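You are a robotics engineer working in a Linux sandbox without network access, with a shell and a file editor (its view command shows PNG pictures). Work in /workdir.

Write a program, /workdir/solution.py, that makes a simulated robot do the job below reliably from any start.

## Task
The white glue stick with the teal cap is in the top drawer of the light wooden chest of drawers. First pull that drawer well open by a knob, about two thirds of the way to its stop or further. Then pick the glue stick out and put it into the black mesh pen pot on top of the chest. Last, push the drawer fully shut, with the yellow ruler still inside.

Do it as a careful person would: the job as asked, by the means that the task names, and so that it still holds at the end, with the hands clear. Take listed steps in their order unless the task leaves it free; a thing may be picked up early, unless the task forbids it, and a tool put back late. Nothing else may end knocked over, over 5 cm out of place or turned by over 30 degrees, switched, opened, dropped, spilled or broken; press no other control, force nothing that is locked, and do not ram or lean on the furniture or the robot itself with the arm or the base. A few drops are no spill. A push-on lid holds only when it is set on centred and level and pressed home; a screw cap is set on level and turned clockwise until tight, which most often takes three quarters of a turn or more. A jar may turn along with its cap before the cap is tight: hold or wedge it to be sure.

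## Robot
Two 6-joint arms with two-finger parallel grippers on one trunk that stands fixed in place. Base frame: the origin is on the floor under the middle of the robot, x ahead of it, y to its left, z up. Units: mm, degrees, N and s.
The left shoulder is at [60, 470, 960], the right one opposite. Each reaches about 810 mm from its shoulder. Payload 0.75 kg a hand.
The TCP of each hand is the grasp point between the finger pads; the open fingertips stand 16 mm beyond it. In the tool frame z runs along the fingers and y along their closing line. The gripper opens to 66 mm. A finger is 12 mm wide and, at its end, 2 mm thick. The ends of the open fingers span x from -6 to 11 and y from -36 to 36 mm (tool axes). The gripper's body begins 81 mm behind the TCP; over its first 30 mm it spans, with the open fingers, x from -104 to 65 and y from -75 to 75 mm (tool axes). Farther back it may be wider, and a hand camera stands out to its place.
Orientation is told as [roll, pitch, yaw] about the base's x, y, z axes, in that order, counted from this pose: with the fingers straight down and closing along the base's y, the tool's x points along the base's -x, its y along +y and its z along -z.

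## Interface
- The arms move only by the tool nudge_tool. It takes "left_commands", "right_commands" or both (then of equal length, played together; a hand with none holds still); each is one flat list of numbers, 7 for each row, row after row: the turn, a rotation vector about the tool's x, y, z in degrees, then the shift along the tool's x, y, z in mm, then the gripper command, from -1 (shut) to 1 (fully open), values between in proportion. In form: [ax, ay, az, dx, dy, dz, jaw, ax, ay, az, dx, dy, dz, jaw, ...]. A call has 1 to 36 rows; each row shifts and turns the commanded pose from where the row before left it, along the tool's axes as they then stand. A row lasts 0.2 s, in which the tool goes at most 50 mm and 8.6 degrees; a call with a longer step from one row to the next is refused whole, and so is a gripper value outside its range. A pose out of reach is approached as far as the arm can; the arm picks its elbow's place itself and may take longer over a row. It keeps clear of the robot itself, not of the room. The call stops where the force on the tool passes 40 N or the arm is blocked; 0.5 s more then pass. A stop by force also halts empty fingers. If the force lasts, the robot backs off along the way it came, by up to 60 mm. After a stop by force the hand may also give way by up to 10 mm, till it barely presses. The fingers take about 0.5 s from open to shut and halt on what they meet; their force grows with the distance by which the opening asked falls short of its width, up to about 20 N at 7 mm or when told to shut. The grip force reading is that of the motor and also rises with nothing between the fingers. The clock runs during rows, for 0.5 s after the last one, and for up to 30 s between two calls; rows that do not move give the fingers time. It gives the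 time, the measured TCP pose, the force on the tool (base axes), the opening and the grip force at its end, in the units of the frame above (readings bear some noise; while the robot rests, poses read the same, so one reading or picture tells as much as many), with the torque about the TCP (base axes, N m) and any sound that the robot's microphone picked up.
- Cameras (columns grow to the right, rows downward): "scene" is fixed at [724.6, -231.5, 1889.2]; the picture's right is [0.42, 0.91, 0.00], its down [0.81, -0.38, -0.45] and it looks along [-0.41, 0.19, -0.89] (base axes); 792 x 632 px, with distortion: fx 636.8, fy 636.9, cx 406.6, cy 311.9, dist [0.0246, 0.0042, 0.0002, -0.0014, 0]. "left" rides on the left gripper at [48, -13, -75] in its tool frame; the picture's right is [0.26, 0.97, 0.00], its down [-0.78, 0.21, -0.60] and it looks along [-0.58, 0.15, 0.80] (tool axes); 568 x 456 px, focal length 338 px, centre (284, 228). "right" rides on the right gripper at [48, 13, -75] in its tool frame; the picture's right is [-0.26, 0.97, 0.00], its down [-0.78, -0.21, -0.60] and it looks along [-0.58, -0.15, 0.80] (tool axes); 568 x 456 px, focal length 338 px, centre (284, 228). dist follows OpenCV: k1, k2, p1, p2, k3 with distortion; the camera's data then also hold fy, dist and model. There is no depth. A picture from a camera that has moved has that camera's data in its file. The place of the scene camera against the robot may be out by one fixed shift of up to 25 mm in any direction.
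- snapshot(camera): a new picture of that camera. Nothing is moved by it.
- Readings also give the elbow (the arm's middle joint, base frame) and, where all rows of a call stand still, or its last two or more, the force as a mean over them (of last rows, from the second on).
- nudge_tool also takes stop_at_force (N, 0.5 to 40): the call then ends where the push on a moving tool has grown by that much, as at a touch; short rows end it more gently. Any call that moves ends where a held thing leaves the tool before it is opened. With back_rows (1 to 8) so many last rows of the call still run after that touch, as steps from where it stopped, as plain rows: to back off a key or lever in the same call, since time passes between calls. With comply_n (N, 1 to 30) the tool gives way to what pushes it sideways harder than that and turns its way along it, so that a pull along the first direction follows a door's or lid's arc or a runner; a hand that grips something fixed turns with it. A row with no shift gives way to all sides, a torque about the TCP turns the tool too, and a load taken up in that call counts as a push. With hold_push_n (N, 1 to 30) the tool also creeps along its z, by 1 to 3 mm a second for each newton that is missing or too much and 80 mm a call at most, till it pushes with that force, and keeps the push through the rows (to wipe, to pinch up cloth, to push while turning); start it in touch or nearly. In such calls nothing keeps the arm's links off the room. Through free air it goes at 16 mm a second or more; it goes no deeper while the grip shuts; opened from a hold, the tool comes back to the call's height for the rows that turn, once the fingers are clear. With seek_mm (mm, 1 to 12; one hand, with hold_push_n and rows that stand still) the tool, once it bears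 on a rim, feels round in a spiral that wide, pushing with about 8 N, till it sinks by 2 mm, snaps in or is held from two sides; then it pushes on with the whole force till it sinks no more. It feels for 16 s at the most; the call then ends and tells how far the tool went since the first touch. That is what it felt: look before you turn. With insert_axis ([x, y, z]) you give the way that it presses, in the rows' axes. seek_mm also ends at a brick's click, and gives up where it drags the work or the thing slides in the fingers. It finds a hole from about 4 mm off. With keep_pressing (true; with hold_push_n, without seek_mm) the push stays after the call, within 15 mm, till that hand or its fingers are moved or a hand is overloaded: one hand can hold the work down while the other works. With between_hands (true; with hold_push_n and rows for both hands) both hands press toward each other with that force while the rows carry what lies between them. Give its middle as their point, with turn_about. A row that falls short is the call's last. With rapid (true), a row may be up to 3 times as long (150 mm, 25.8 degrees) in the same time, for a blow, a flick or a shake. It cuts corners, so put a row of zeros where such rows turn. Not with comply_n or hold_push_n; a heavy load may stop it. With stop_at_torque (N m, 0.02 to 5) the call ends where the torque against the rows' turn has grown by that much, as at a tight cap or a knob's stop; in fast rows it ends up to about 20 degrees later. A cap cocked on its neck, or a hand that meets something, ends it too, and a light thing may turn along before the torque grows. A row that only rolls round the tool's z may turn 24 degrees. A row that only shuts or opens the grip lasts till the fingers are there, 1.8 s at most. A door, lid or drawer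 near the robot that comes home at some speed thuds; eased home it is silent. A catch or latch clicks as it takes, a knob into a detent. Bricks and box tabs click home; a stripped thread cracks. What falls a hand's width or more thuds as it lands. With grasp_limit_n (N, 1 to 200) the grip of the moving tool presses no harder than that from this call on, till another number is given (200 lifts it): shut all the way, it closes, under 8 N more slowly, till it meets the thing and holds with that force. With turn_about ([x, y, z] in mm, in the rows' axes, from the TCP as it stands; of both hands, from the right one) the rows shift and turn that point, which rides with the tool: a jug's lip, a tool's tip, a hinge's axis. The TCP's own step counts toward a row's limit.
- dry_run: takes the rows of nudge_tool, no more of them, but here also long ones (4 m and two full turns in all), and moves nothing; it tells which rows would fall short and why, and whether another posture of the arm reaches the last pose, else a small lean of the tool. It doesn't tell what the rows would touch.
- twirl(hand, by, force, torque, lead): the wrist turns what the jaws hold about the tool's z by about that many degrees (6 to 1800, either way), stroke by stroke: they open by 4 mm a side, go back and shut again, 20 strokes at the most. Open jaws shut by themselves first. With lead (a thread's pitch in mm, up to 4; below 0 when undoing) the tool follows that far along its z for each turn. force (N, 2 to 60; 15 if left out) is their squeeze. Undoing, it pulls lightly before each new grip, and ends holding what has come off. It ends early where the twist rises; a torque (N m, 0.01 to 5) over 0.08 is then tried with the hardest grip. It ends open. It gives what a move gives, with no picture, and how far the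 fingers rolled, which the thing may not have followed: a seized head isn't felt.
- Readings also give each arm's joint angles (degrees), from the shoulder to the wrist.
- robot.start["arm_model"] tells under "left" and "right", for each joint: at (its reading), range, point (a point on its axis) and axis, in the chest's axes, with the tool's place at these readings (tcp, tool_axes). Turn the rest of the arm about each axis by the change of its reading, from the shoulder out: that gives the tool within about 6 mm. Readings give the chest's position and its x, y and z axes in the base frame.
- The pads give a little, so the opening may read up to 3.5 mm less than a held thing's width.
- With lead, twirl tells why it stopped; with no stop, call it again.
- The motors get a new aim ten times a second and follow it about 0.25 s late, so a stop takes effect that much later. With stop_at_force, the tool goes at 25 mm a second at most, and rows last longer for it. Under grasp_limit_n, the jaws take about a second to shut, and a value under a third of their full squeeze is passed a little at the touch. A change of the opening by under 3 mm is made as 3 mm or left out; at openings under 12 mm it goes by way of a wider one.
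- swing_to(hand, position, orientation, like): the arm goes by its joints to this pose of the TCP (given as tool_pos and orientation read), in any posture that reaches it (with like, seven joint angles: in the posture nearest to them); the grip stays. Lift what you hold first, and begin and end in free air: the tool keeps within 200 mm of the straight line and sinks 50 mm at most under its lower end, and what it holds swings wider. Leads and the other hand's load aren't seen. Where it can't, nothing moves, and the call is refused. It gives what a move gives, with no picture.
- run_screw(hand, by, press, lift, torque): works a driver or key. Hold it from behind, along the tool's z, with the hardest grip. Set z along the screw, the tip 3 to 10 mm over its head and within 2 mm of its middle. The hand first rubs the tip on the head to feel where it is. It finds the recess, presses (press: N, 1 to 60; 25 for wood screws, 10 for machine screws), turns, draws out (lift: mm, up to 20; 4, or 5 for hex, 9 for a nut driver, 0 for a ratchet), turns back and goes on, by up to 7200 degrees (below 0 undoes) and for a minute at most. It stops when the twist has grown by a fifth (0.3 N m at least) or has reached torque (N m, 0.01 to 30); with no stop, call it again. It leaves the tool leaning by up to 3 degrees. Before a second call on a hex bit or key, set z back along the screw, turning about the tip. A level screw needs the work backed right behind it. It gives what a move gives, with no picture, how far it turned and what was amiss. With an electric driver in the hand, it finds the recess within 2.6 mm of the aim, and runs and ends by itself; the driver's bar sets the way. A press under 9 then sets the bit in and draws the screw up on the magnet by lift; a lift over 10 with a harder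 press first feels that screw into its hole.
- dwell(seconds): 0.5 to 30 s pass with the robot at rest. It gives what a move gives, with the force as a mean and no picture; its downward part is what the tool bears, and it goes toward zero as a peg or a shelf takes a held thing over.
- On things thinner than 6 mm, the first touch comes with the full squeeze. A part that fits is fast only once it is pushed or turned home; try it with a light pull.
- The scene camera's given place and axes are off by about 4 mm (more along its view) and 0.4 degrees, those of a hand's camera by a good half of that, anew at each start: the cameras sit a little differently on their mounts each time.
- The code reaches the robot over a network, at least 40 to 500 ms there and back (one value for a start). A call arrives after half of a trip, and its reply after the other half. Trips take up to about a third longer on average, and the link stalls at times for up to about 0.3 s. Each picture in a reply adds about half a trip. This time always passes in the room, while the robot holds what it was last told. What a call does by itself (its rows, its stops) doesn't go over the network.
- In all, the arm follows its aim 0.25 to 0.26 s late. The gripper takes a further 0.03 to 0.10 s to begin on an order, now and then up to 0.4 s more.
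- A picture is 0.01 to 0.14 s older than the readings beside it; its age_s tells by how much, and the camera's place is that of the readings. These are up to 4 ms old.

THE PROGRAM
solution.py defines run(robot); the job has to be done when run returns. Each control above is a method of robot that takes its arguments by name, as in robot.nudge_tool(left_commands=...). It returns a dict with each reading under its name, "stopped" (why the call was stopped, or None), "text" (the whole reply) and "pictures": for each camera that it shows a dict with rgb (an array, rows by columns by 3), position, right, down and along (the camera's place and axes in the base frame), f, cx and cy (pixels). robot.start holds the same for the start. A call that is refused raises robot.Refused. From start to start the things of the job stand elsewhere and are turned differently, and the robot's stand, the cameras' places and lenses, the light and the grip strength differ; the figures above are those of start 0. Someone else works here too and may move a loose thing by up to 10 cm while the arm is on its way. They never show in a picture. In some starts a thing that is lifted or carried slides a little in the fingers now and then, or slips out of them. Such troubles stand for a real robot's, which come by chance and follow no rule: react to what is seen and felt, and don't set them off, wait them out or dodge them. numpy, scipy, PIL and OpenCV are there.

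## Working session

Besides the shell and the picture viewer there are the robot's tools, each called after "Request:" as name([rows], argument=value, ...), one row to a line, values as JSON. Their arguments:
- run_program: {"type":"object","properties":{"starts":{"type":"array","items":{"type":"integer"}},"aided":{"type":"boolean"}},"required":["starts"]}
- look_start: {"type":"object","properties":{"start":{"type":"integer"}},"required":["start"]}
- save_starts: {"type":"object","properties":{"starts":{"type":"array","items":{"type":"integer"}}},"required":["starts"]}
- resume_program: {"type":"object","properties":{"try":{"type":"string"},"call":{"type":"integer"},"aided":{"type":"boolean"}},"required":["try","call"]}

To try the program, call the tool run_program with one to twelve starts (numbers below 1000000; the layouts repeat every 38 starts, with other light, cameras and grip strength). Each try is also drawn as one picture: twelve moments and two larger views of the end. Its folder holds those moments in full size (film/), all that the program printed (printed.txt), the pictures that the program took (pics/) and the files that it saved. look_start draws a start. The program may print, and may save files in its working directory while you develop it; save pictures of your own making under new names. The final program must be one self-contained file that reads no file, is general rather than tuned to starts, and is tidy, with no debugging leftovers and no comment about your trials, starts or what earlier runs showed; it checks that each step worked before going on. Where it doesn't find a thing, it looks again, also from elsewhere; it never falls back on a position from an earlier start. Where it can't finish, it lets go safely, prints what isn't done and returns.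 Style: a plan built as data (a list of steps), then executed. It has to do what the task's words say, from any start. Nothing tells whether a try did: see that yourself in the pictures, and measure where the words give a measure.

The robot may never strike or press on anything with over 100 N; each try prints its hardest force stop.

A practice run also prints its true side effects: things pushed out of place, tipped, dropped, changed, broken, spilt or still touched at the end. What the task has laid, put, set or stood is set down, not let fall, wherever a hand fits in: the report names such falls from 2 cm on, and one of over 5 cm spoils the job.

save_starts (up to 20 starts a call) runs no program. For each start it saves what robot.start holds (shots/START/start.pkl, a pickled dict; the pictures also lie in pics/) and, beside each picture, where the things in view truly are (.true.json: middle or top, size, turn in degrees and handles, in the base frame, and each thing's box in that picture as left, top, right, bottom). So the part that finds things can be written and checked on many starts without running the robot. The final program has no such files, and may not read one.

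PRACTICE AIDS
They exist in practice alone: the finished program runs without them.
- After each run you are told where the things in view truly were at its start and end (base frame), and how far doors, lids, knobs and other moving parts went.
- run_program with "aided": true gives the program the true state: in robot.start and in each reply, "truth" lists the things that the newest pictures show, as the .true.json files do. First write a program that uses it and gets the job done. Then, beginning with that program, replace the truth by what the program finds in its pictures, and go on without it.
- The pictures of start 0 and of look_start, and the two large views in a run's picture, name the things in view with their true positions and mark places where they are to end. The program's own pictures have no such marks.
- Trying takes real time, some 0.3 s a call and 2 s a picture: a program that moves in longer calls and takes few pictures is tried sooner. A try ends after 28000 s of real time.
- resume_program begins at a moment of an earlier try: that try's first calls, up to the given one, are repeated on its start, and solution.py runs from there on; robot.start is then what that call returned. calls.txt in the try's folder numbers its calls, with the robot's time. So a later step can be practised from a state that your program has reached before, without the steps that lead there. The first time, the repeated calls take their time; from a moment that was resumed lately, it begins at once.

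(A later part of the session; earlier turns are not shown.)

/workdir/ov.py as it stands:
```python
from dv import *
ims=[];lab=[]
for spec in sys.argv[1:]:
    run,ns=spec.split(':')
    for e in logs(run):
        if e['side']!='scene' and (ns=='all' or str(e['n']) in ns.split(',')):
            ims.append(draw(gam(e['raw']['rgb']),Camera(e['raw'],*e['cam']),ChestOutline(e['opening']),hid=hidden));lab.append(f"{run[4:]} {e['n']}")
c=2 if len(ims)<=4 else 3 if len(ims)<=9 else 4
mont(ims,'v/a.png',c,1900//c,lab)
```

View /workdir/v/a.png

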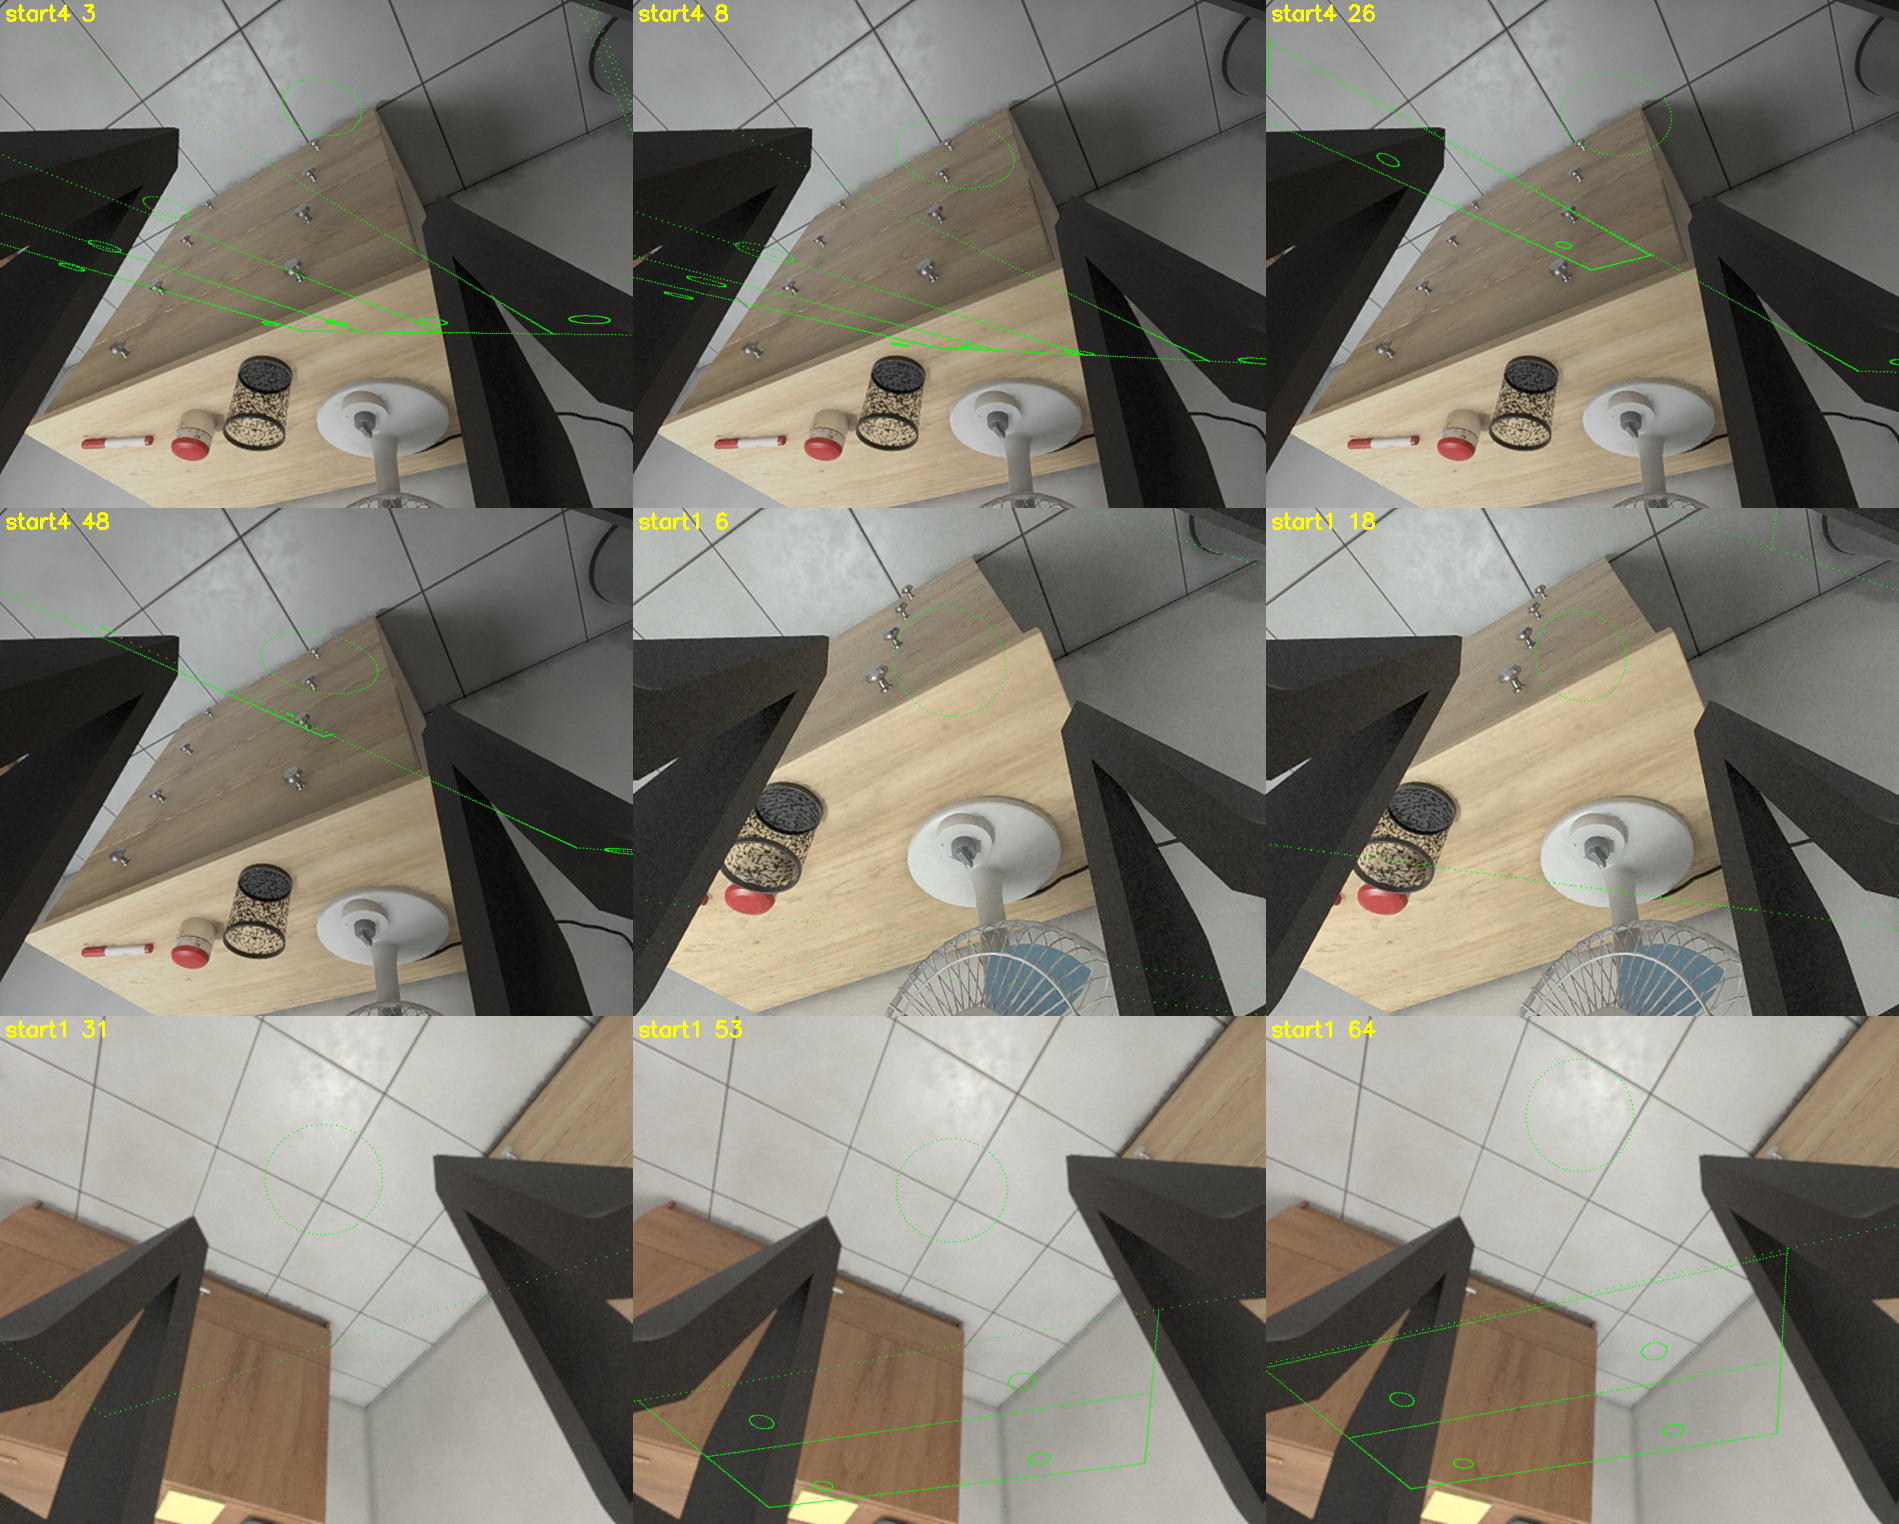

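```bash
cd /workdir; ls; cat build.sh; wc -l src/*.py devlog.py dv.py ov.py lib.py; cat src/10_head.py
```

```text
base.py
build.sh
devlog.py
dv.py
fit.py
fits4.pkl
kin.py
lib.py
mont.py
ov.py
pics
probe1.py
probe2.py
runs
shots
solution.py
src
start0
startfits.pkl
t1.py
t10.py
t11.py
t12.py
t13.py
t14.py
t15.py
t16.py
t2.py
t3.py
t4.py
t5.py
t6.py
t7.py
t8.py
t9.py
tab.py
tp1.py
tv1.py
v
#!/bin/bash
# build.sh [dev]
cd /workdir
python3 - "$1" <<'PY'
import glob,sys
s='\n\n\n'.join(open(f).read().strip('\n') for f in sorted(glob.glob('src/*.py')))+'\n'
if sys.argv[1]=='dev': s+='\n\n'+open('devlog.py').read()
open('solution.py','w').write(s);compile(s,'solution.py','exec');print(len(s.splitlines()),'lines')
PY
  223 src/10_head.py
  243 src/20_vision.py
  278 src/30_arm.py
  174 src/40_job.py
   38 src/90_run.py
   49 devlog.py
   29 dv.py
    9 ov.py
   33 lib.py
 1076 total
"""Open the top drawer, move the glue stick from it into the pen pot, and shut the drawer.

Places are kept in the chest's frame: its origin is on the floor, midway under the two knobs of the
shut top drawer; u points the way the drawers open, v to the right of someone facing them, z up.
The arms truly stand a few degrees off their readings, so every picture from a hand is first matched
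to an edge model of the chest. That gives the joints' errors and the drawer's opening.
Units: mm and degrees.
"""
import itertools

import cv2
import numpy as np
from scipy.optimize import least_squares
from scipy.sparse.csgraph import dijkstra
from scipy.spatial.transform import Rotation

OUT, SIDEWAYS, UP = np.eye(3)

# The chest of drawers.
TOP_FRONT, TOP_BACK, TOP_HALF, TOP_UNDER, TOP_Z = -9.0, -459.0, 400.0, 882.0, 900.0
FACE_U, FACE_BACK, FACE_HALF, FACE_LOW, FACE_HIGH = -23.0, -41.0, 387.0, 693.0, 876.0
BOX_HALF, BOX_WALL, BOX_FLOOR, BOX_RIM, BOX_BACK = 359.0, 13.0, 730.0, 835.0, -420.0
KNOB_V, KNOB_RADIUS, DRAWER_TRAVEL = 201.0, 18.0, 343.0
KNOB_HEIGHTS, SEAM_HEIGHTS = (786.0, 597.0, 395.0, 181.0), (694.0, 500.0, 290.0, 72.0)

# The pen pot and the glue stick.
POT_RADIUS, POT_BAND, POT_FLOOR, POT_RIM = 40.0, 6.0, 905.0, 998.0
STICK_LENGTH, STICK_RADIUS, CAP_LENGTH = 97.0, 12.3, 40.0

# The robot: the plate that carries the arms (base frame), and the hands (tool frame).
PLATE = np.array([[-242.0, -600.0, 773.0], [174.0, 600.0, 835.0]])
JAW_MAX, TIP_Z = 66.0, 16.0

# A picture shows the chest where about so many points of its outline lie on edges.
GOOD_MATCH = 20


class Failure(Exception):
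    """A step that did not work and cannot be mended."""


# ---------------------------------------------------------------- geometry

def unit(vectors):
    return vectors / np.linalg.norm(vectors, axis=-1, keepdims=True)


def about(axis, degrees):
    """Rotation matrices about coordinate axis 0, 1 or 2, for one angle or an array of them."""
    angle = np.radians(degrees)
    i, j = (axis + 1) % 3, (axis + 2) % 3
    matrix = np.zeros(np.shape(angle) + (3, 3))
    matrix[..., axis, axis] = 1
    matrix[..., i, i] = matrix[..., j, j] = np.cos(angle)
    matrix[..., j, i] = np.sin(angle)
    matrix[..., i, j] = -np.sin(angle)
    return matrix


def spin(vector):
    return Rotation.from_rotvec(vector, degrees=True).as_matrix()


def spin_of(matrix):
    return Rotation.from_matrix(matrix).as_rotvec(degrees=True)


def turned(matrices, vectors):
    return np.einsum("...ij,...j->...i", matrices, vectors)


def hand_axes(closing, pointing):
    """Tool axes, as columns, from the fingers' closing line and the way they point."""
    closing, pointing = np.broadcast_arrays(closing, pointing)
    return np.stack([np.cross(closing, pointing), closing, pointing], -1)


def straight(start, end, count):
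    """Poses along a straight line, without the first."""
    share = np.arange(1, count + 1)[:, None] / count
    return start[0] + share * (end[0] - start[0]), start[1] @ spin(share * spin_of(start[1].T @ end[1]))


def circle(centre, axis, radius, count=40):
    first = unit(np.cross(axis, UP if abs(axis[2]) < 0.9 else OUT))
    angle = np.linspace(0, 2 * np.pi, count, endpoint=False)[:, None]
    return centre + radius * (np.cos(angle) * first + np.sin(angle) * np.cross(axis, first))


def line(start, end, step=4.0):
    return np.linspace(start, end, max(3, int(np.linalg.norm(np.subtract(end, start)) / step)))


def box_distance(points, box):
    beyond = np.maximum(box[0] - points, points - box[1])
    return np.sqrt((np.maximum(beyond, 0) ** 2).sum(-1)) + np.minimum(beyond.max(-1), 0)


def segment_distance(points, start, end):
    along = end - start
    share = np.clip(((points - start) * along).sum(-1) / (along ** 2).sum(-1), 0, 1)
    return np.linalg.norm(points - start - share[..., None] * along, axis=-1)


def hidden(points, eye, boxes):
    """Which points lie behind one of the boxes, as seen from the eye."""
    if not len(boxes):
        return np.zeros(len(points), bool)
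    ray = (eye - points)[:, None] + 1e-9
    low = (boxes[:, 0] + 0.7 - points[:, None]) / ray
    high = (boxes[:, 1] - 0.7 - points[:, None]) / ray
    enter, leave = np.minimum(low, high).max(2), np.maximum(low, high).min(2)
    return ((enter < leave) & (leave > 0) & (enter < 1)).any(1)


# ---------------------------------------------------------------- shapes

class Outline:
    """The edges of a thing as points with their directions, and the boxes that may hide them."""

    def __init__(self, curves, boxes=()):
        self.points = np.vstack(curves)
        self.tangents = unit(np.vstack([np.gradient(curve, axis=0) for curve in curves]))
        self.boxes = np.array(boxes, float)


def chest_frame(place):
    """Origin and axes, in the base frame, of a chest that stands at (x, y, heading)."""
    return np.array([place[0], place[1], 0]), about(2, place[2])


def knob_centres(opening):
    """The middles of the knobs' heads, from the top left one on."""
    return np.array([(opening * (z == KNOB_HEIGHTS[0]), v, z) for z in KNOB_HEIGHTS for v in (-KNOB_V, KNOB_V)])


def chest_boxes(opening):
    back = FACE_BACK + opening
    return np.array([
        [(TOP_BACK, -TOP_HALF, TOP_UNDER), (TOP_FRONT, TOP_HALF, TOP_Z)],
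        [(TOP_BACK, -FACE_HALF, 0), (FACE_U, FACE_HALF, SEAM_HEIGHTS[0])],
        [(TOP_BACK, -FACE_HALF, 0), (FACE_BACK, -BOX_HALF, TOP_UNDER)],
        [(TOP_BACK, BOX_HALF, 0), (FACE_BACK, FACE_HALF, TOP_UNDER)],
        [(back, -FACE_HALF, FACE_LOW), (FACE_U + opening, FACE_HALF, FACE_HIGH)],
        [(BOX_BACK, -BOX_HALF, BOX_FLOOR - 20), (back, BOX_HALF, BOX_FLOOR)],
        [(BOX_BACK, -BOX_HALF, BOX_FLOOR), (back, BOX_WALL - BOX_HALF, BOX_RIM)],
        [(BOX_BACK, BOX_HALF - BOX_WALL, BOX_FLOOR), (back, BOX_HALF, BOX_RIM)],
    ])


def chest_curves():
    """The chest's edges: those that stay, and those that go with the top drawer."""
    def across(u, half, z):
        return line((u, -half, z), (u, half, z))

    fixed = [across(TOP_FRONT, TOP_HALF, TOP_Z), across(TOP_FRONT, TOP_HALF, TOP_UNDER),
             across(TOP_BACK, TOP_HALF, TOP_Z)]
    fixed += [across(FACE_U, FACE_HALF, z) for z in SEAM_HEIGHTS[:0:-1]]
    moving = [across(FACE_U, FACE_HALF, FACE_HIGH), across(FACE_U, FACE_HALF, FACE_LOW),
              across(FACE_BACK, FACE_HALF, FACE_HIGH)]
    for side in (-1, 1):
        top, face, knob = side * TOP_HALF, side * FACE_HALF, side * KNOB_V
        fixed += [line((TOP_FRONT, top, TOP_Z), (TOP_BACK, top, TOP_Z)),
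                  line((TOP_FRONT, top, TOP_Z), (TOP_FRONT, top, TOP_UNDER), 2),
                  line((FACE_U, face, SEAM_HEIGHTS[-1]), (FACE_U, face, SEAM_HEIGHTS[0]))]
        fixed += [circle(np.array([0, knob, z]), OUT, KNOB_RADIUS) for z in KNOB_HEIGHTS[1:]]
        moving += [line((FACE_U, face, FACE_LOW), (FACE_U, face, FACE_HIGH)),
                   line((FACE_U, face, FACE_HIGH), (FACE_BACK, face, FACE_HIGH), 2),
                   line((FACE_BACK, side * BOX_HALF, BOX_RIM), (BOX_BACK, side * BOX_HALF, BOX_RIM)),
                   circle(np.array([0, knob, KNOB_HEIGHTS[0]]), OUT, KNOB_RADIUS, 80)]
    return Outline(fixed + moving), sum(map(len, fixed))


class ChestOutline:
    SHUT, FIXED_COUNT = chest_curves()

    def __init__(self, opening):
        self.points, self.tangents = self.SHUT.points.copy(), self.SHUT.tangents
        self.points[self.FIXED_COUNT:, 0] += opening
        self.boxes = chest_boxes(opening)


def plate_outline(eye):
    """The edges at which the robot's plate stands against the floor."""
    (x0, y0, z0), (x1, y1, z1) = PLATE
    corners = [(x0, y0), (x1, y0), (x1, y1), (x0, y1)]
    edges = [line((*corners[k - 1], z), (*corners[k], z), 8) for k in range(4) for z in (z0, z1)]
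    return Outline([edge for edge in edges if hidden(2 * edge - eye, eye, PLATE[None]).mean() < 0.5])


def pot_outline(centre):
    return Outline([circle(np.array([*centre, z]), UP, POT_RADIUS, 90) for z in (TOP_Z, POT_RIM)])


def finger_section(z, width):
    """Corners of the finger on the tool's +y side, cut across at z."""
    back = TIP_Z - z
    return np.array([(x, width / 2 + y, z) for x in (-1.1 - 0.36 * back, 8.7 + 0.21 * back)
                     for y in (0, 2 + 0.42 * back)])


def finger_outline():
    """The edges of the open fingers that a hand's camera sees against the room."""
    corner = (-1.1, 33.0, 16.0)
    edges = [(corner, (7.4, 33.2, 16.4)), (corner, (-18.3, 37.7, -31.7)), ((8.5, 35.1, 16.0), (14.0, 46.2, -10.6))]
    return Outline([line(*edge, 1)[1:] * (1, side, 1) for edge in edges for side in (-1, 1)])


def hand_spheres(width):
    """Spheres that cover a hand with a safety margin, which is least at the fingertips."""
    def grid(*ranges):
        return np.array(list(itertools.product(*ranges)), float)

    parts = [(finger_section(z, width) * (1, side, 1), 1 + (TIP_Z - z) / 16)
             for z in (TIP_Z, 8, 0, -8, -16, -24, -34, -46, -62) for side in (-1, 1)]
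    parts += [(grid((-18, 22), range(-70, 71, 20), (-86,)), 14),
              (grid((-98, -70), (-15, 15), (-103, -125)), 20),
              (grid((54,), (-13, 13), (-81,)), 19),
              (grid((-45, 0), (-15, 15), (-115,)), 30),
              (grid((0,), (0,), (-140, -170, -200)), 45)]
    return np.vstack([p for p, _ in parts]), np.concatenate([np.full(len(p), float(r)) for p, r in parts])
```

```bash
cd /workdir; cat src/20_vision.py
```

```text
# ---------------------------------------------------------------- cameras and pictures

class Camera:
    """A lens at a place; the rows of axes are the picture's right, its down and the line of sight."""

    def __init__(self, lens, place, axes):
        self.lens, self.place, self.axes = lens, place, axes

    @classmethod
    def of(cls, picture):
        left, _, right = np.linalg.svd(np.array([picture["right"], picture["down"], picture["along"]]))
        return cls(picture, np.array(picture["position"], float), left @ right)

    def nudged(self, change):
        """Turned by the first three numbers and shifted by the next three."""
        return Camera(self.lens, self.place + change[3:6], self.axes @ spin(change[:3]).T)

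    def inside(self, origin, axes):
        """The same camera told in the frame that has this origin and these axes."""
        return Camera(self.lens, (self.place - origin) @ axes, self.axes @ axes)

    def outside(self, origin, axes):
        """The reverse of inside."""
        return Camera(self.lens, origin + axes @ self.place, self.axes @ axes.T)

    def depth(self, points):
        return (points - self.place) @ self.axes[2]

    def project(self, points):
        local = (points - self.place) @ self.axes.T
        depth = np.maximum(local[..., 2], 1.0)
        x, y = np.clip(local[..., 0] / depth, -20, 20), np.clip(local[..., 1] / depth, -20, 20)
        lens = self.lens
        if lens.get("dist") is not None:
            k1, k2, p1, p2, k3 = lens["dist"]
            r2 = np.minimum(x * x + y * y, 1.5)
            gain = 1 + r2 * (k1 + r2 * (k2 + r2 * k3))
            x, y = (x * gain + 2 * p1 * x * y + p2 * (r2 + 2 * x * x),
                    y * gain + p1 * (r2 + 2 * y * y) + 2 * p2 * x * y)
        return np.stack([lens["f"] * x + lens["cx"], lens.get("fy", lens["f"]) * y + lens["cy"]], -1)

    def rays(self, pixels):
        """The ways in which pixels look, each 1 mm deep (the slight distortion is left out)."""
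        flat = (np.asarray(pixels) - (self.lens["cx"], self.lens["cy"])) / self.lens["f"]
        return flat @ self.axes[:2] + self.axes[2]

    def on_level(self, pixels, height):
        rays = self.rays(pixels)
        return self.place + rays * (height - self.place[2]) / rays[..., 2:]


def sample(image, pixels, mode=cv2.INTER_LINEAR):
    """The image at an array of pixels; zero outside it."""
    flat = pixels.reshape(-1, pixels.shape[-2], 2).astype(np.float32)
    values = cv2.remap(image, flat[..., 0], flat[..., 1], mode)
    return values.reshape(pixels.shape[:-1] + image.shape[2:])


class Picture:
    """A picture with its gradients of lightness and warmth, and the part that no finger covers."""

    DIRECTIONS = 12

    def __init__(self, rgb, free=None):
        self.colour = cv2.GaussianBlur(np.asarray(rgb, np.float32), (0, 0), 1.0)
        total = self.colour.sum(2) + 40
        self.lightness = np.log(total)
        self.warmth = (self.colour[..., 0] - self.colour[..., 2]) / total
        self.gradients = np.dstack([cv2.Sobel(plane, -1, dx, 1 - dx) / 8
                                    for plane in (self.lightness, 3 * self.warmth) for dx in (1, 0)])
        self.free = np.ones(total.shape, np.float32) if free is None else free

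    @staticmethod
    def strength(gradients, normal):
        """How clear an edge across this normal is, from 0 to 1."""
        gx, gy, nx, ny = gradients[..., 0::2], gradients[..., 1::2], normal[..., :1], normal[..., 1:]
        excess = np.linalg.norm(gx * nx + gy * ny, axis=-1) - 2 * np.linalg.norm(gy * nx - gx * ny, axis=-1)
        excess = np.maximum(excess - 0.006, 0)
        return excess / (excess + 0.03)

    def edge_maps(self):
        angles = np.arange(self.DIRECTIONS) * np.pi / self.DIRECTIONS
        normals = np.column_stack([np.cos(angles), np.sin(angles)]).astype(np.float32)
        return [cv2.GaussianBlur(self.strength(self.gradients, n) * self.free, (0, 0), 1.5) for n in normals]

    def nearest_edges(self, pixels, normals, reach):
        """For each pixel: how far along its normal the best edge lies, and how clear it is."""
        offsets = np.arange(-reach, reach + 0.1, 0.5)
        probes = pixels[:, None] + offsets[:, None] * normals[:, None]
        clear = self.strength(sample(self.gradients, probes), normals[:, None]) * sample(self.free, probes)
        peaks = np.zeros_like(clear)
        peaks[:, 1:-1] = clear[:, 1:-1] * (clear[:, 1:-1] >= clear[:, 2:]) * (clear[:, 1:-1] > clear[:, :-2])
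        best = (peaks * np.exp(-0.5 * (offsets / (0.6 * reach)) ** 2)).argmax(1)
        return offsets[best], peaks[np.arange(len(pixels)), best]


class Belief:
    """Some numbers and their covariance."""

    def __init__(self, mean, cov):
        self.mean, self.cov = np.array(mean, float), np.array(cov, float)

    @classmethod
    def around(cls, mean, spread):
        return cls(np.zeros(len(spread)) + mean, np.diag(np.square(spread)))

    def joined(self, mean, spread):
        """With further numbers that are independent of these."""
        both = Belief.around(np.append(self.mean, mean), np.append(0 * self.mean, spread))
        both.cov[:len(self.mean), :len(self.mean)] = self.cov
        return both

    def first(self, count):
        return Belief(self.mean[:count], self.cov[:count, :count])


class EdgeMatch:
    """Finds the numbers for which an outline lies on the edges in a picture.

    model(numbers) gives a camera and an outline. The result is in belief; score is about the number
    of outline points that lie on a clear edge.
    """

    def __init__(self, picture, model, prior, draws=3000, noise=3.0):
        self.picture, self.model, self.prior, self.noise = picture, model, prior, noise
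        self.firmness = np.linalg.inv(prior.cov)
        starts = [prior.mean] + (self.guesses(draws) if draws else [])
        self.score, self.belief = max((self.refined(start) for start in starts), key=lambda found: found[0])

    def surprise(self, numbers):
        change = numbers - self.prior.mean
        return 0.5 * ((change @ self.firmness) * change).sum(-1)

    def in_view(self, numbers, margin=0, spacing=7):
        """The outline's points that show, thinned out evenly, with their pixels and normals."""
        camera, outline = self.model(numbers)
        pixels = camera.project(outline.points)
        size = np.array(self.picture.free.shape[::-1])
        shown = np.flatnonzero((camera.depth(outline.points) > 20)
                               & ((pixels > -margin) & (pixels < size + margin)).all(1))
        shown = shown[~hidden(outline.points[shown], camera.place, outline.boxes)]
        chosen = shown[np.unique(pixels[shown] // spacing @ (1, 1000), return_index=True)[1]]
        along = unit(camera.project(outline.points[chosen] + 0.05 * outline.tangents[chosen]) - pixels[chosen] + 1e-9)
        return chosen, pixels[chosen], along[:, ::-1] * (-1, 1)

    def slopes(self, numbers, chosen, pixels):
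        moved = [self.model(numbers + step) for step in 0.01 * np.eye(len(numbers))]
        return np.stack([camera.project(outline.points[chosen]) - pixels for camera, outline in moved], -1) / 0.01

    def guesses(self, draws, most=10):
        """A random search from coarse to fine; gives a few guesses that differ from one another."""
        chosen, pixels, normals = self.in_view(self.prior.mean, margin=60, spacing=10)
        if len(chosen) < 8:
            return []
        slopes = self.slopes(self.prior.mean, chosen, pixels)
        direction = np.round(np.arctan2(normals[:, 1], normals[:, 0]) / np.pi * Picture.DIRECTIONS).astype(int)
        random, root = np.random.default_rng(0), np.linalg.cholesky(self.prior.cov)
        edge_maps, changes = self.picture.edge_maps(), np.zeros((draws // 30, len(root)))
        for spread, blur in ((1.0, 12), (0.3, 6), (0.12, 4)):
            changes = np.repeat(changes[:draws // 30], 30, 0)
            changes += spread * random.normal(size=changes.shape) @ root.T
            disc = cv2.getStructuringElement(cv2.MORPH_ELLIPSE, (blur + 1, blur + 1))
            maps = np.stack([np.pad(cv2.GaussianBlur(cv2.dilate(m, disc), (0, 0), blur / 2), 1) for m in edge_maps])
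            at = np.round(pixels + 1 + np.einsum("pak,nk->npa", slopes, changes)).astype(int)
            at = np.clip(at, 0, np.array(maps.shape[:0:-1]) - 1)
            scores = maps[direction % Picture.DIRECTIONS, at[..., 1], at[..., 0]].sum(1)
            changes = changes[np.argsort(self.surprise(self.prior.mean + changes) - scores)]
        across, kept = np.einsum("pak,pa->pk", slopes, normals), []
        for change in changes[:draws // 10]:
            if len(kept) < most and all(np.sqrt(np.mean((across @ (change - other)) ** 2)) > 3 for other in kept):
                kept.append(change)
        return [self.prior.mean + change for change in kept]

    def refined(self, numbers):
        for reach in (9, 6, 4, 3, 3):
            chosen, pixels, normals = self.in_view(numbers)
            if len(chosen) < 8:
                return -np.inf, self.prior
            offsets, clear = self.picture.nearest_edges(pixels, normals, reach)
            across = np.einsum("pak,pa->pk", self.slopes(numbers, chosen, pixels), normals)
            step = np.zeros(len(numbers))
            for _ in range(3):
                weights = clear / (1 + ((offsets - across @ step) * 3 / reach) ** 2) / self.noise ** 2
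                firmness = across.T @ (across * weights[:, None]) + self.firmness
                step = np.linalg.solve(firmness, across.T @ (weights * offsets)
                                       - self.firmness @ (numbers - self.prior.mean))
            numbers = numbers + step
        misses = (offsets - across @ step) / 1.5
        score = (clear * np.exp(-0.5 * misses ** 2) - 0.1 * sample(self.picture.free, pixels)).sum()
        return score - self.surprise(numbers), Belief(numbers, np.linalg.inv(firmness))


class View:
    """A picture with its camera in the chest's frame; sure tells whether the chest confirmed that camera."""

    def __init__(self, camera, picture, sure=True):
        self.camera, self.picture, self.sure = camera, picture, sure


def free_of_fingers(camera, width, load):
    """The part of a hand camera's picture that fingers and load leave free; all is in the tool frame."""
    covered = np.zeros(camera.lens["rgb"].shape[:2], np.uint8)
    finger = np.vstack([finger_section(z, width) for z in (TIP_Z, -56)])
    bodies = [finger, finger * (1, -1, 1)]
    if len(load):
        bodies.append(np.vstack([circle(end, unit(load[-1] - load[0]), STICK_RADIUS + 3) for end in load[[0, -1]]]))
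    for corners in bodies:
        cv2.fillConvexPoly(covered, cv2.convexHull(camera.project(corners).astype(np.int32)), 1)
    return 1 - cv2.dilate(covered, np.ones((13, 13), np.uint8)).astype(np.float32)


# ---------------------------------------------------------------- finding things

def yellowness(picture):
    """How much yellower each pixel is than the grey things in the picture."""
    red, green, blue = np.moveaxis(picture.colour + 15, -1, 0)
    yellow = np.log(red * green / blue ** 2)
    return yellow - np.float32(np.percentile(yellow, 30))


def chest_guesses(camera, picture):
    """Rough places (x, y, heading) where the chest would cover the wood in a picture from the base frame."""
    height, width = picture.free.shape
    pixels = np.mgrid[5:width:14, 5:height:14].T
    yellow, free = sample(cv2.blur(yellowness(picture), (7, 7)), pixels).ravel(), sample(picture.free, pixels).ravel()
    ends = camera.place + 4000 * camera.rays(pixels.reshape(-1, 2))
    body = np.array([[(TOP_BACK, -TOP_HALF, SEAM_HEIGHTS[-1]), (TOP_FRONT, TOP_HALF, TOP_Z)]])
    random, found = np.random.default_rng(0), []
    for least_yellow, heading in itertools.product((0.13, 0.22, 0.33), (100, 140, 180, 220, 260)):
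        worth = (np.clip((yellow - least_yellow) / 0.08 + 0.5, 0, 1) - 0.4) * free

        def cover(place):
            origin, axes = chest_frame(place)
            facing_robot = origin @ axes[:, 0] < 0
            return facing_robot * worth[hidden((ends - origin) @ axes, (camera.place - origin) @ axes, body)].sum()

        places = np.array([(650.0, 0, heading)])
        for scale in (1, 0.3, 0.15, 0.08, 0.04, 0.02):
            tried = places[random.integers(len(places), size=200)] + scale * random.normal(0, (250, 450, 12), (200, 3))
            places = np.array(sorted([*places, *tried], key=cover, reverse=True)[:6])
        if all(np.abs(places[0] - other).max() > 12 for other in found):
            found.append(places[0])
    return found
```

```bash
cd /workdir; cat src/30_arm.py
```

```text
# ---------------------------------------------------------------- the arms

class Linkage:
    """The geometry of one arm in the base frame. A pose is a place and the tool's axes."""

    UPPER, FORE, HAND, BEND = 305.9, 300.0, 199.7, 11.31
    LOW, HIGH = np.array([-168, -98, 24, -168, 12, -168]), np.array([168, 66, 165, 168, 120, 168])

    def __init__(self, side):
        mirror = -1 if side == "left" else 1
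        self.signs = np.array([mirror, 1, 1, mirror, 1, mirror])
        self.shoulder = np.array([60.0, -470.0 * mirror, 960.0])

    def chain(self, joints):
        """Elbow, wrist and tool axes."""
        q = np.moveaxis(joints * self.signs, -1, 0)
        waist = about(2, q[0])
        elbow = self.shoulder + self.UPPER * (waist @ about(1, q[1] + self.BEND))[..., 2]
        forearm = waist @ about(1, q[1] + q[2])
        return elbow, elbow + self.FORE * forearm[..., 2], forearm @ about(2, q[3]) @ about(1, q[4]) @ about(2, q[5])

    def pose(self, joints):
        _, wrist, axes = self.chain(joints)
        return wrist + self.HAND * axes[..., 2], axes

    def solve(self, place, axes):
        """The joints for a pose; one that is too far off gives a straight elbow, which has no slack."""
        def angle(a, b, opposite):
            return np.degrees(np.arccos(np.clip((a * a + b * b - opposite ** 2) / (2 * a * b), -1, 1)))

        def bearing(y, x):
            return np.degrees(np.arctan2(y, x))

        x, y, z = np.moveaxis(place - self.HAND * axes[..., 2] - self.shoulder, -1, 0)
        reach, waist = np.sqrt(x * x + y * y + z * z), bearing(y, x)
        lift = bearing(np.hypot(x, y), z) - angle(reach, self.UPPER, self.FORE) - self.BEND
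        elbow = 180 - angle(self.UPPER, self.FORE, reach) + self.BEND
        wrist = np.swapaxes(about(2, waist) @ about(1, lift + elbow), -1, -2) @ axes
        return self.signs * np.stack([waist, lift, elbow, bearing(wrist[..., 1, 2], wrist[..., 0, 2]),
                                      np.degrees(np.arccos(np.clip(wrist[..., 2, 2], -1, 1))),
                                      bearing(wrist[..., 2, 1], -wrist[..., 2, 0])], -1)

    def slack(self, joints):
        """Degrees that are left to the nearest end of a joint's useful range."""
        return np.minimum(joints - self.LOW, self.HIGH - joints).min(-1)

    def between(self, start, end, pace):
        """Joints from start to end, without the first, with the tool going at most pace mm a step."""
        place, axes = self.pose(np.linspace(start, end, 11))
        shift = np.linalg.norm(np.diff(place, axis=0), axis=1).max()
        turn = max(np.linalg.norm(spin_of(np.swapaxes(axes[:-1], 1, 2) @ axes[1:]), axis=1).max(),
                   np.abs(end - start).max() / 10)
        return np.linspace(start, end, 2 + int(10 * max(shift, 5 * turn) / pace))[1:]


class Room:
    """What is known about the chest and the things; gap tells how far points are from all that."""

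    # Over the back of the top stand other things, tall ones farthest back.
    KEEP_OUT = np.array([[(TOP_BACK, -TOP_HALF - 20, TOP_Z), (-170, TOP_HALF, 1330)],
                         [(TOP_BACK, -TOP_HALF, TOP_Z), (-100, TOP_HALF, 965)]])
    ROBOT = np.array([PLATE, [(-60, 370, 835), (140, 570, 1000)], [(-60, -570, 835), (140, -370, 1000)],
                      [(-260, -600, 835), (-120, 600, 2000)]])

    def __init__(self):
        self.origin, self.axes = np.zeros(3), np.eye(3)
        self.opening, self.opening_spread = 0.0, 1.0
        self.pot, self.stick = None, None

    def from_base(self, points):
        return (points - self.origin) @ self.axes

    def to_base(self, points):
        return self.origin + points @ self.axes.T

    def gap(self, points, opening, ignore):
        boxes = [*chest_boxes(opening), *self.KEEP_OUT]
        for centre in knob_centres(opening)[2 if "knob" in ignore else 0:4]:
            boxes.append(centre + [(FACE_U, -KNOB_RADIUS, -KNOB_RADIUS), (8, KNOB_RADIUS, KNOB_RADIUS)])
        in_base = self.to_base(points)
        gaps = [box_distance(points, box) for box in boxes] + [box_distance(in_base, box) for box in self.ROBOT]
        if self.pot is not None:
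            from_wall = np.linalg.norm(points[..., :2] - self.pot, axis=-1) - POT_RADIUS + 1
            gaps.append(np.hypot(from_wall, np.maximum(points[..., 2] - POT_RIM, 0)) - 1)
        if self.stick is not None and "stick" not in ignore:
            gaps.append(segment_distance(points, self.stick.top, self.stick.foot) - STICK_RADIUS)
        return np.min(gaps, 0)


class Arm:
    """One arm. Joints are as read; poses are where the hand truly is, in the chest's frame.

    The belief holds the errors of the six joints and of the chest's place.
    """

    SPREAD = [1.2, 0.8, 0.8, 3.0, 2.0, 3.0, 10.0, 10.0, 4.0]
    HOME = np.array([0.0, -19.3, 90.8, 0, 108.9, 0])

    def __init__(self, robot, side, room):
        self.robot, self.side, self.room, self.linkage = robot, side, room, Linkage(side)
        self.belief, self.checked, self.other = Belief.around(0, self.SPREAD), False, None
        self.jaw, self.load = 1.0, np.zeros((0, 3))
        self.read(robot.start)
        self.aim = self.joints_at_look = self.joints
        self.told_mount = Camera.of(robot.start["pictures"][side]).inside(*self.linkage.pose(self.joints))
        self.mount_change, self.mount_score = np.zeros(6), 0

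    # Where the arm is.

    def read(self, reply):
        roll, pitch, yaw = reply[f"{self.side}_orientation"]
        axes = about(2, yaw) @ about(1, pitch) @ about(0, roll) @ np.diag([-1, 1, -1])
        self.joints = self.linkage.solve(np.array(reply[f"{self.side}_tool_pos"]), axes)
        self.width = reply[f"{self.side}_grip_width"]

    def pose(self, joints=None, errors=None):
        joints = self.joints if joints is None else joints
        errors = self.belief.mean if errors is None else errors
        place, axes = self.linkage.pose(joints + errors[:6])
        return self.room.from_base(place) + errors[6:9], self.room.axes.T @ axes

    def solve(self, place, axes):
        errors = self.belief.mean
        return self.linkage.solve(self.room.to_base(place - errors[6:]), self.room.axes @ axes) - errors[:6]

    def spheres(self, joints, width):
        """Centres and radii of spheres that cover the hand, its load and the arm."""
        place, axes = self.pose(joints)
        elbow, wrist, _ = self.linkage.chain(joints + self.belief.mean[:6])
        links = [wrist + share * (elbow - wrist) for share in (0.2, 0.4, 0.6, 0.8, 1)]
        links += [elbow + share * (self.linkage.shoulder - elbow) for share in (0.2, 0.4)]
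        local, radii = hand_spheres(width)
        local = np.vstack([local, self.load])
        centres = np.concatenate([place[..., None, :] + local @ np.swapaxes(axes, -1, -2),
                                  self.room.from_base(np.stack(links, -2)) + self.belief.mean[6:]], -2)
        return centres, np.concatenate([radii, [STICK_RADIUS] * len(self.load), [45.0] * len(links)])

    def clearance(self, joints, width=None, opening=None, ignore=()):
        """For each posture: the least gap to the room, the other arm and its own forearm."""
        centres, radii = self.spheres(joints, self.width if width is None else width)
        gaps = self.room.gap(centres, self.room.opening if opening is None else opening, ignore) - radii
        others, other_radii = self.other.spheres(self.other.joints, JAW_MAX)
        for centre in (*others[-7:], others[0], *others[other_radii >= 30][:7:2]):
            gaps = np.minimum(gaps, np.linalg.norm(centres - centre, axis=-1) - radii - 100)
        body = (radii > 10) & (radii < 25)
        forearm = segment_distance(centres[..., body, :], centres[..., -7:-6, :], centres[..., -3:-2, :])
        return np.minimum(gaps.min(-1), 3 * (forearm - radii[body] - 25).min(-1))

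    def ease(self, pose, width, opening=None, ignore=()):
        """For many poses: the lesser of clearance and slack, which is above zero where the arm can be."""
        joints = self.solve(*pose)
        ease = self.linkage.slack(joints)
        reached = ease > 0
        if reached.any():
            ease[reached] = np.minimum(ease[reached], self.clearance(joints[reached], width, opening, ignore))
        return ease

    def margin(self):
        """The gap to keep in free moves."""
        return 14 if self.checked else 40

    # Seeing.

    def mount(self):
        return self.told_mount.nudged(self.mount_change)

    def calibrate_mount(self, raw):
        """The open fingers in a picture tell how the camera truly sits on the hand."""
        fingers = finger_outline()
        match = EdgeMatch(Picture(raw["rgb"]), lambda change: (self.told_mount.nudged(change), fingers),
                          Belief.around(0, [0.2] * 3 + [2.0] * 3), 900, noise=1.5)
        if match.score > self.mount_score:
            self.mount_change, self.mount_score = match.belief.mean, match.score

    def match(self, raw, belief):
        """Matches the chest to one of this hand's pictures; gives the match and the View."""
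        told, mount = Camera.of(raw), self.mount()
        axes = told.axes.T @ self.told_mount.axes
        joints = self.linkage.solve(told.place - axes @ self.told_mount.place, axes)
        picture = Picture(raw["rgb"], free_of_fingers(mount, self.width, self.load))

        def model(numbers):
            return mount.outside(*self.pose(joints, numbers)), ChestOutline(numbers[9])

        match = EdgeMatch(picture, model, belief.joined([self.room.opening], [self.room.opening_spread]))
        return match, View(model(match.belief.mean)[0], picture)

    def look(self, raw=None):
        """Corrects the belief and the drawer's opening by a picture, a new one unless it is given."""
        raw = raw or self.robot.snapshot(camera=self.side)["pictures"][self.side]
        if self.width > JAW_MAX - 2:
            self.calibrate_mount(raw)
        fresh = Belief.around(0, self.SPREAD)
        fade = 0.01 + min(0.12, np.abs(self.joints - self.joints_at_look).max() / 500)
        self.belief.cov += fade * (fresh.cov - self.belief.cov)
        match, view = self.match(raw, self.belief)
        second, second_view = self.match(raw, fresh)
        if second.score > 1.1 * match.score + 5:
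            match, view = second, second_view
        self.joints_at_look, view.sure = self.joints, match.score > GOOD_MATCH
        if view.sure:
            self.belief, self.checked = match.belief.first(9), True
            self.room.opening = float(np.clip(match.belief.mean[9], 0, DRAWER_TRAVEL))
            self.room.opening_spread = max(np.sqrt(match.belief.cov[9, 9]), 1.0)
        return view

    # Moving.

    def send(self, path, **options):
        """Commands these joints, a row each. Tells whether the rows ran to their end."""
        for first in range(0, len(path), 36):
            places, axes = self.linkage.pose(np.vstack([self.aim, path[first:first + 36]]))
            back = np.swapaxes(axes[:-1], 1, 2)
            rows = np.column_stack([spin_of(back @ axes[1:]), turned(back, np.diff(places, axis=0)),
                                    np.full(len(back), self.jaw)])
            reply = self.robot.nudge_tool(**{f"{self.side}_commands": rows.ravel().tolist()}, **options)
            self.read(reply)
            if reply["stopped"]:
                self.aim = self.joints
                return False
            self.aim = path[first:first + 36][-1]
        return True

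    def grip(self, width, **options):
        self.jaw = 2 * width / JAW_MAX - 1
        self.send(np.tile(self.aim, (4, 1)), **options)

    def relax(self):
        """Takes the command back to where the arm is, so that it presses on nothing."""
        self.send(self.linkage.between(self.aim, self.joints, 10))

    def slide(self, place, axes, pace=12, within=None):
        """Goes straight to a pose; with within, it goes on till the joints' friction is made up for."""
        start = self.pose()
        count = 1 + int(max(np.linalg.norm(place - start[0]), 5 * np.linalg.norm(spin_of(start[1].T @ axes))) / pace)
        path = self.solve(*straight(start, (place, axes), count))
        if self.linkage.slack(path).min() < -5 or np.abs(np.diff([self.joints, *path], axis=0)).max() > 25:
            raise Failure("a straight move is out of reach")
        if not self.send(path + self.aim - self.joints):
            raise Failure("the hand met something")
        for _ in range(4 if within else 0):
            if np.linalg.norm(self.pose()[0] - place) > within:
                self.send(self.linkage.between(self.aim, self.aim + np.clip(path[-1] - self.joints, -2, 2), 5))

    def route(self, goal):
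        """Stations on a way to these joints that keeps clear of everything, or None."""
        need = min(self.margin(), self.clearance(np.array([self.joints, goal])).min() - 1)
        random = np.random.default_rng(0)
        vias = random.dirichlet([0.6] * 3, 150) @ [self.joints, goal, self.HOME]
        vias += random.normal((0, -8, 0, 0, 0, 0), (10, 12, 12, 10, 10, 10), vias.shape)
        vias = vias[(self.linkage.slack(vias) > 0) & (self.clearance(vias) > self.margin())][:60]
        stations = np.vstack([self.joints, goal, vias])
        lengths = np.linalg.norm((stations[:, None] - stations) * (1, 1, 1, 0.4, 0.4, 0.2), axis=-1) + 10
        cleared = set()
        for _ in range(300):
            before, way = dijkstra(lengths, indices=1, return_predecessors=True)[1], [0]
            while before[way[-1]] >= 0:
                way.append(before[way[-1]])
            for leg in sorted(set(zip(way, way[1:])) - cleared):
                if self.clearance(self.linkage.between(*stations[list(leg)], 12)).min() < need:
                    lengths[leg], lengths[leg[::-1]] = 0, 0
                    break
                cleared.add(leg)
            else:
                return stations[way[1:]] if way[-1] == 1 else None
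        return None

    def travel(self, goal, pace=28):
        """Goes to these joints through free air."""
        stations = self.route(goal)
        if stations is None:
            raise Failure("there is no free way for the arm")
        for station in stations:
            if not self.send(self.linkage.between(self.aim, station, pace)):
                raise Failure("the arm met something")
        if np.linalg.norm(self.pose()[0] - self.pose(goal)[0]) > 25:
            self.aim = self.joints
            raise Failure("the arm did not get to its goal")
```

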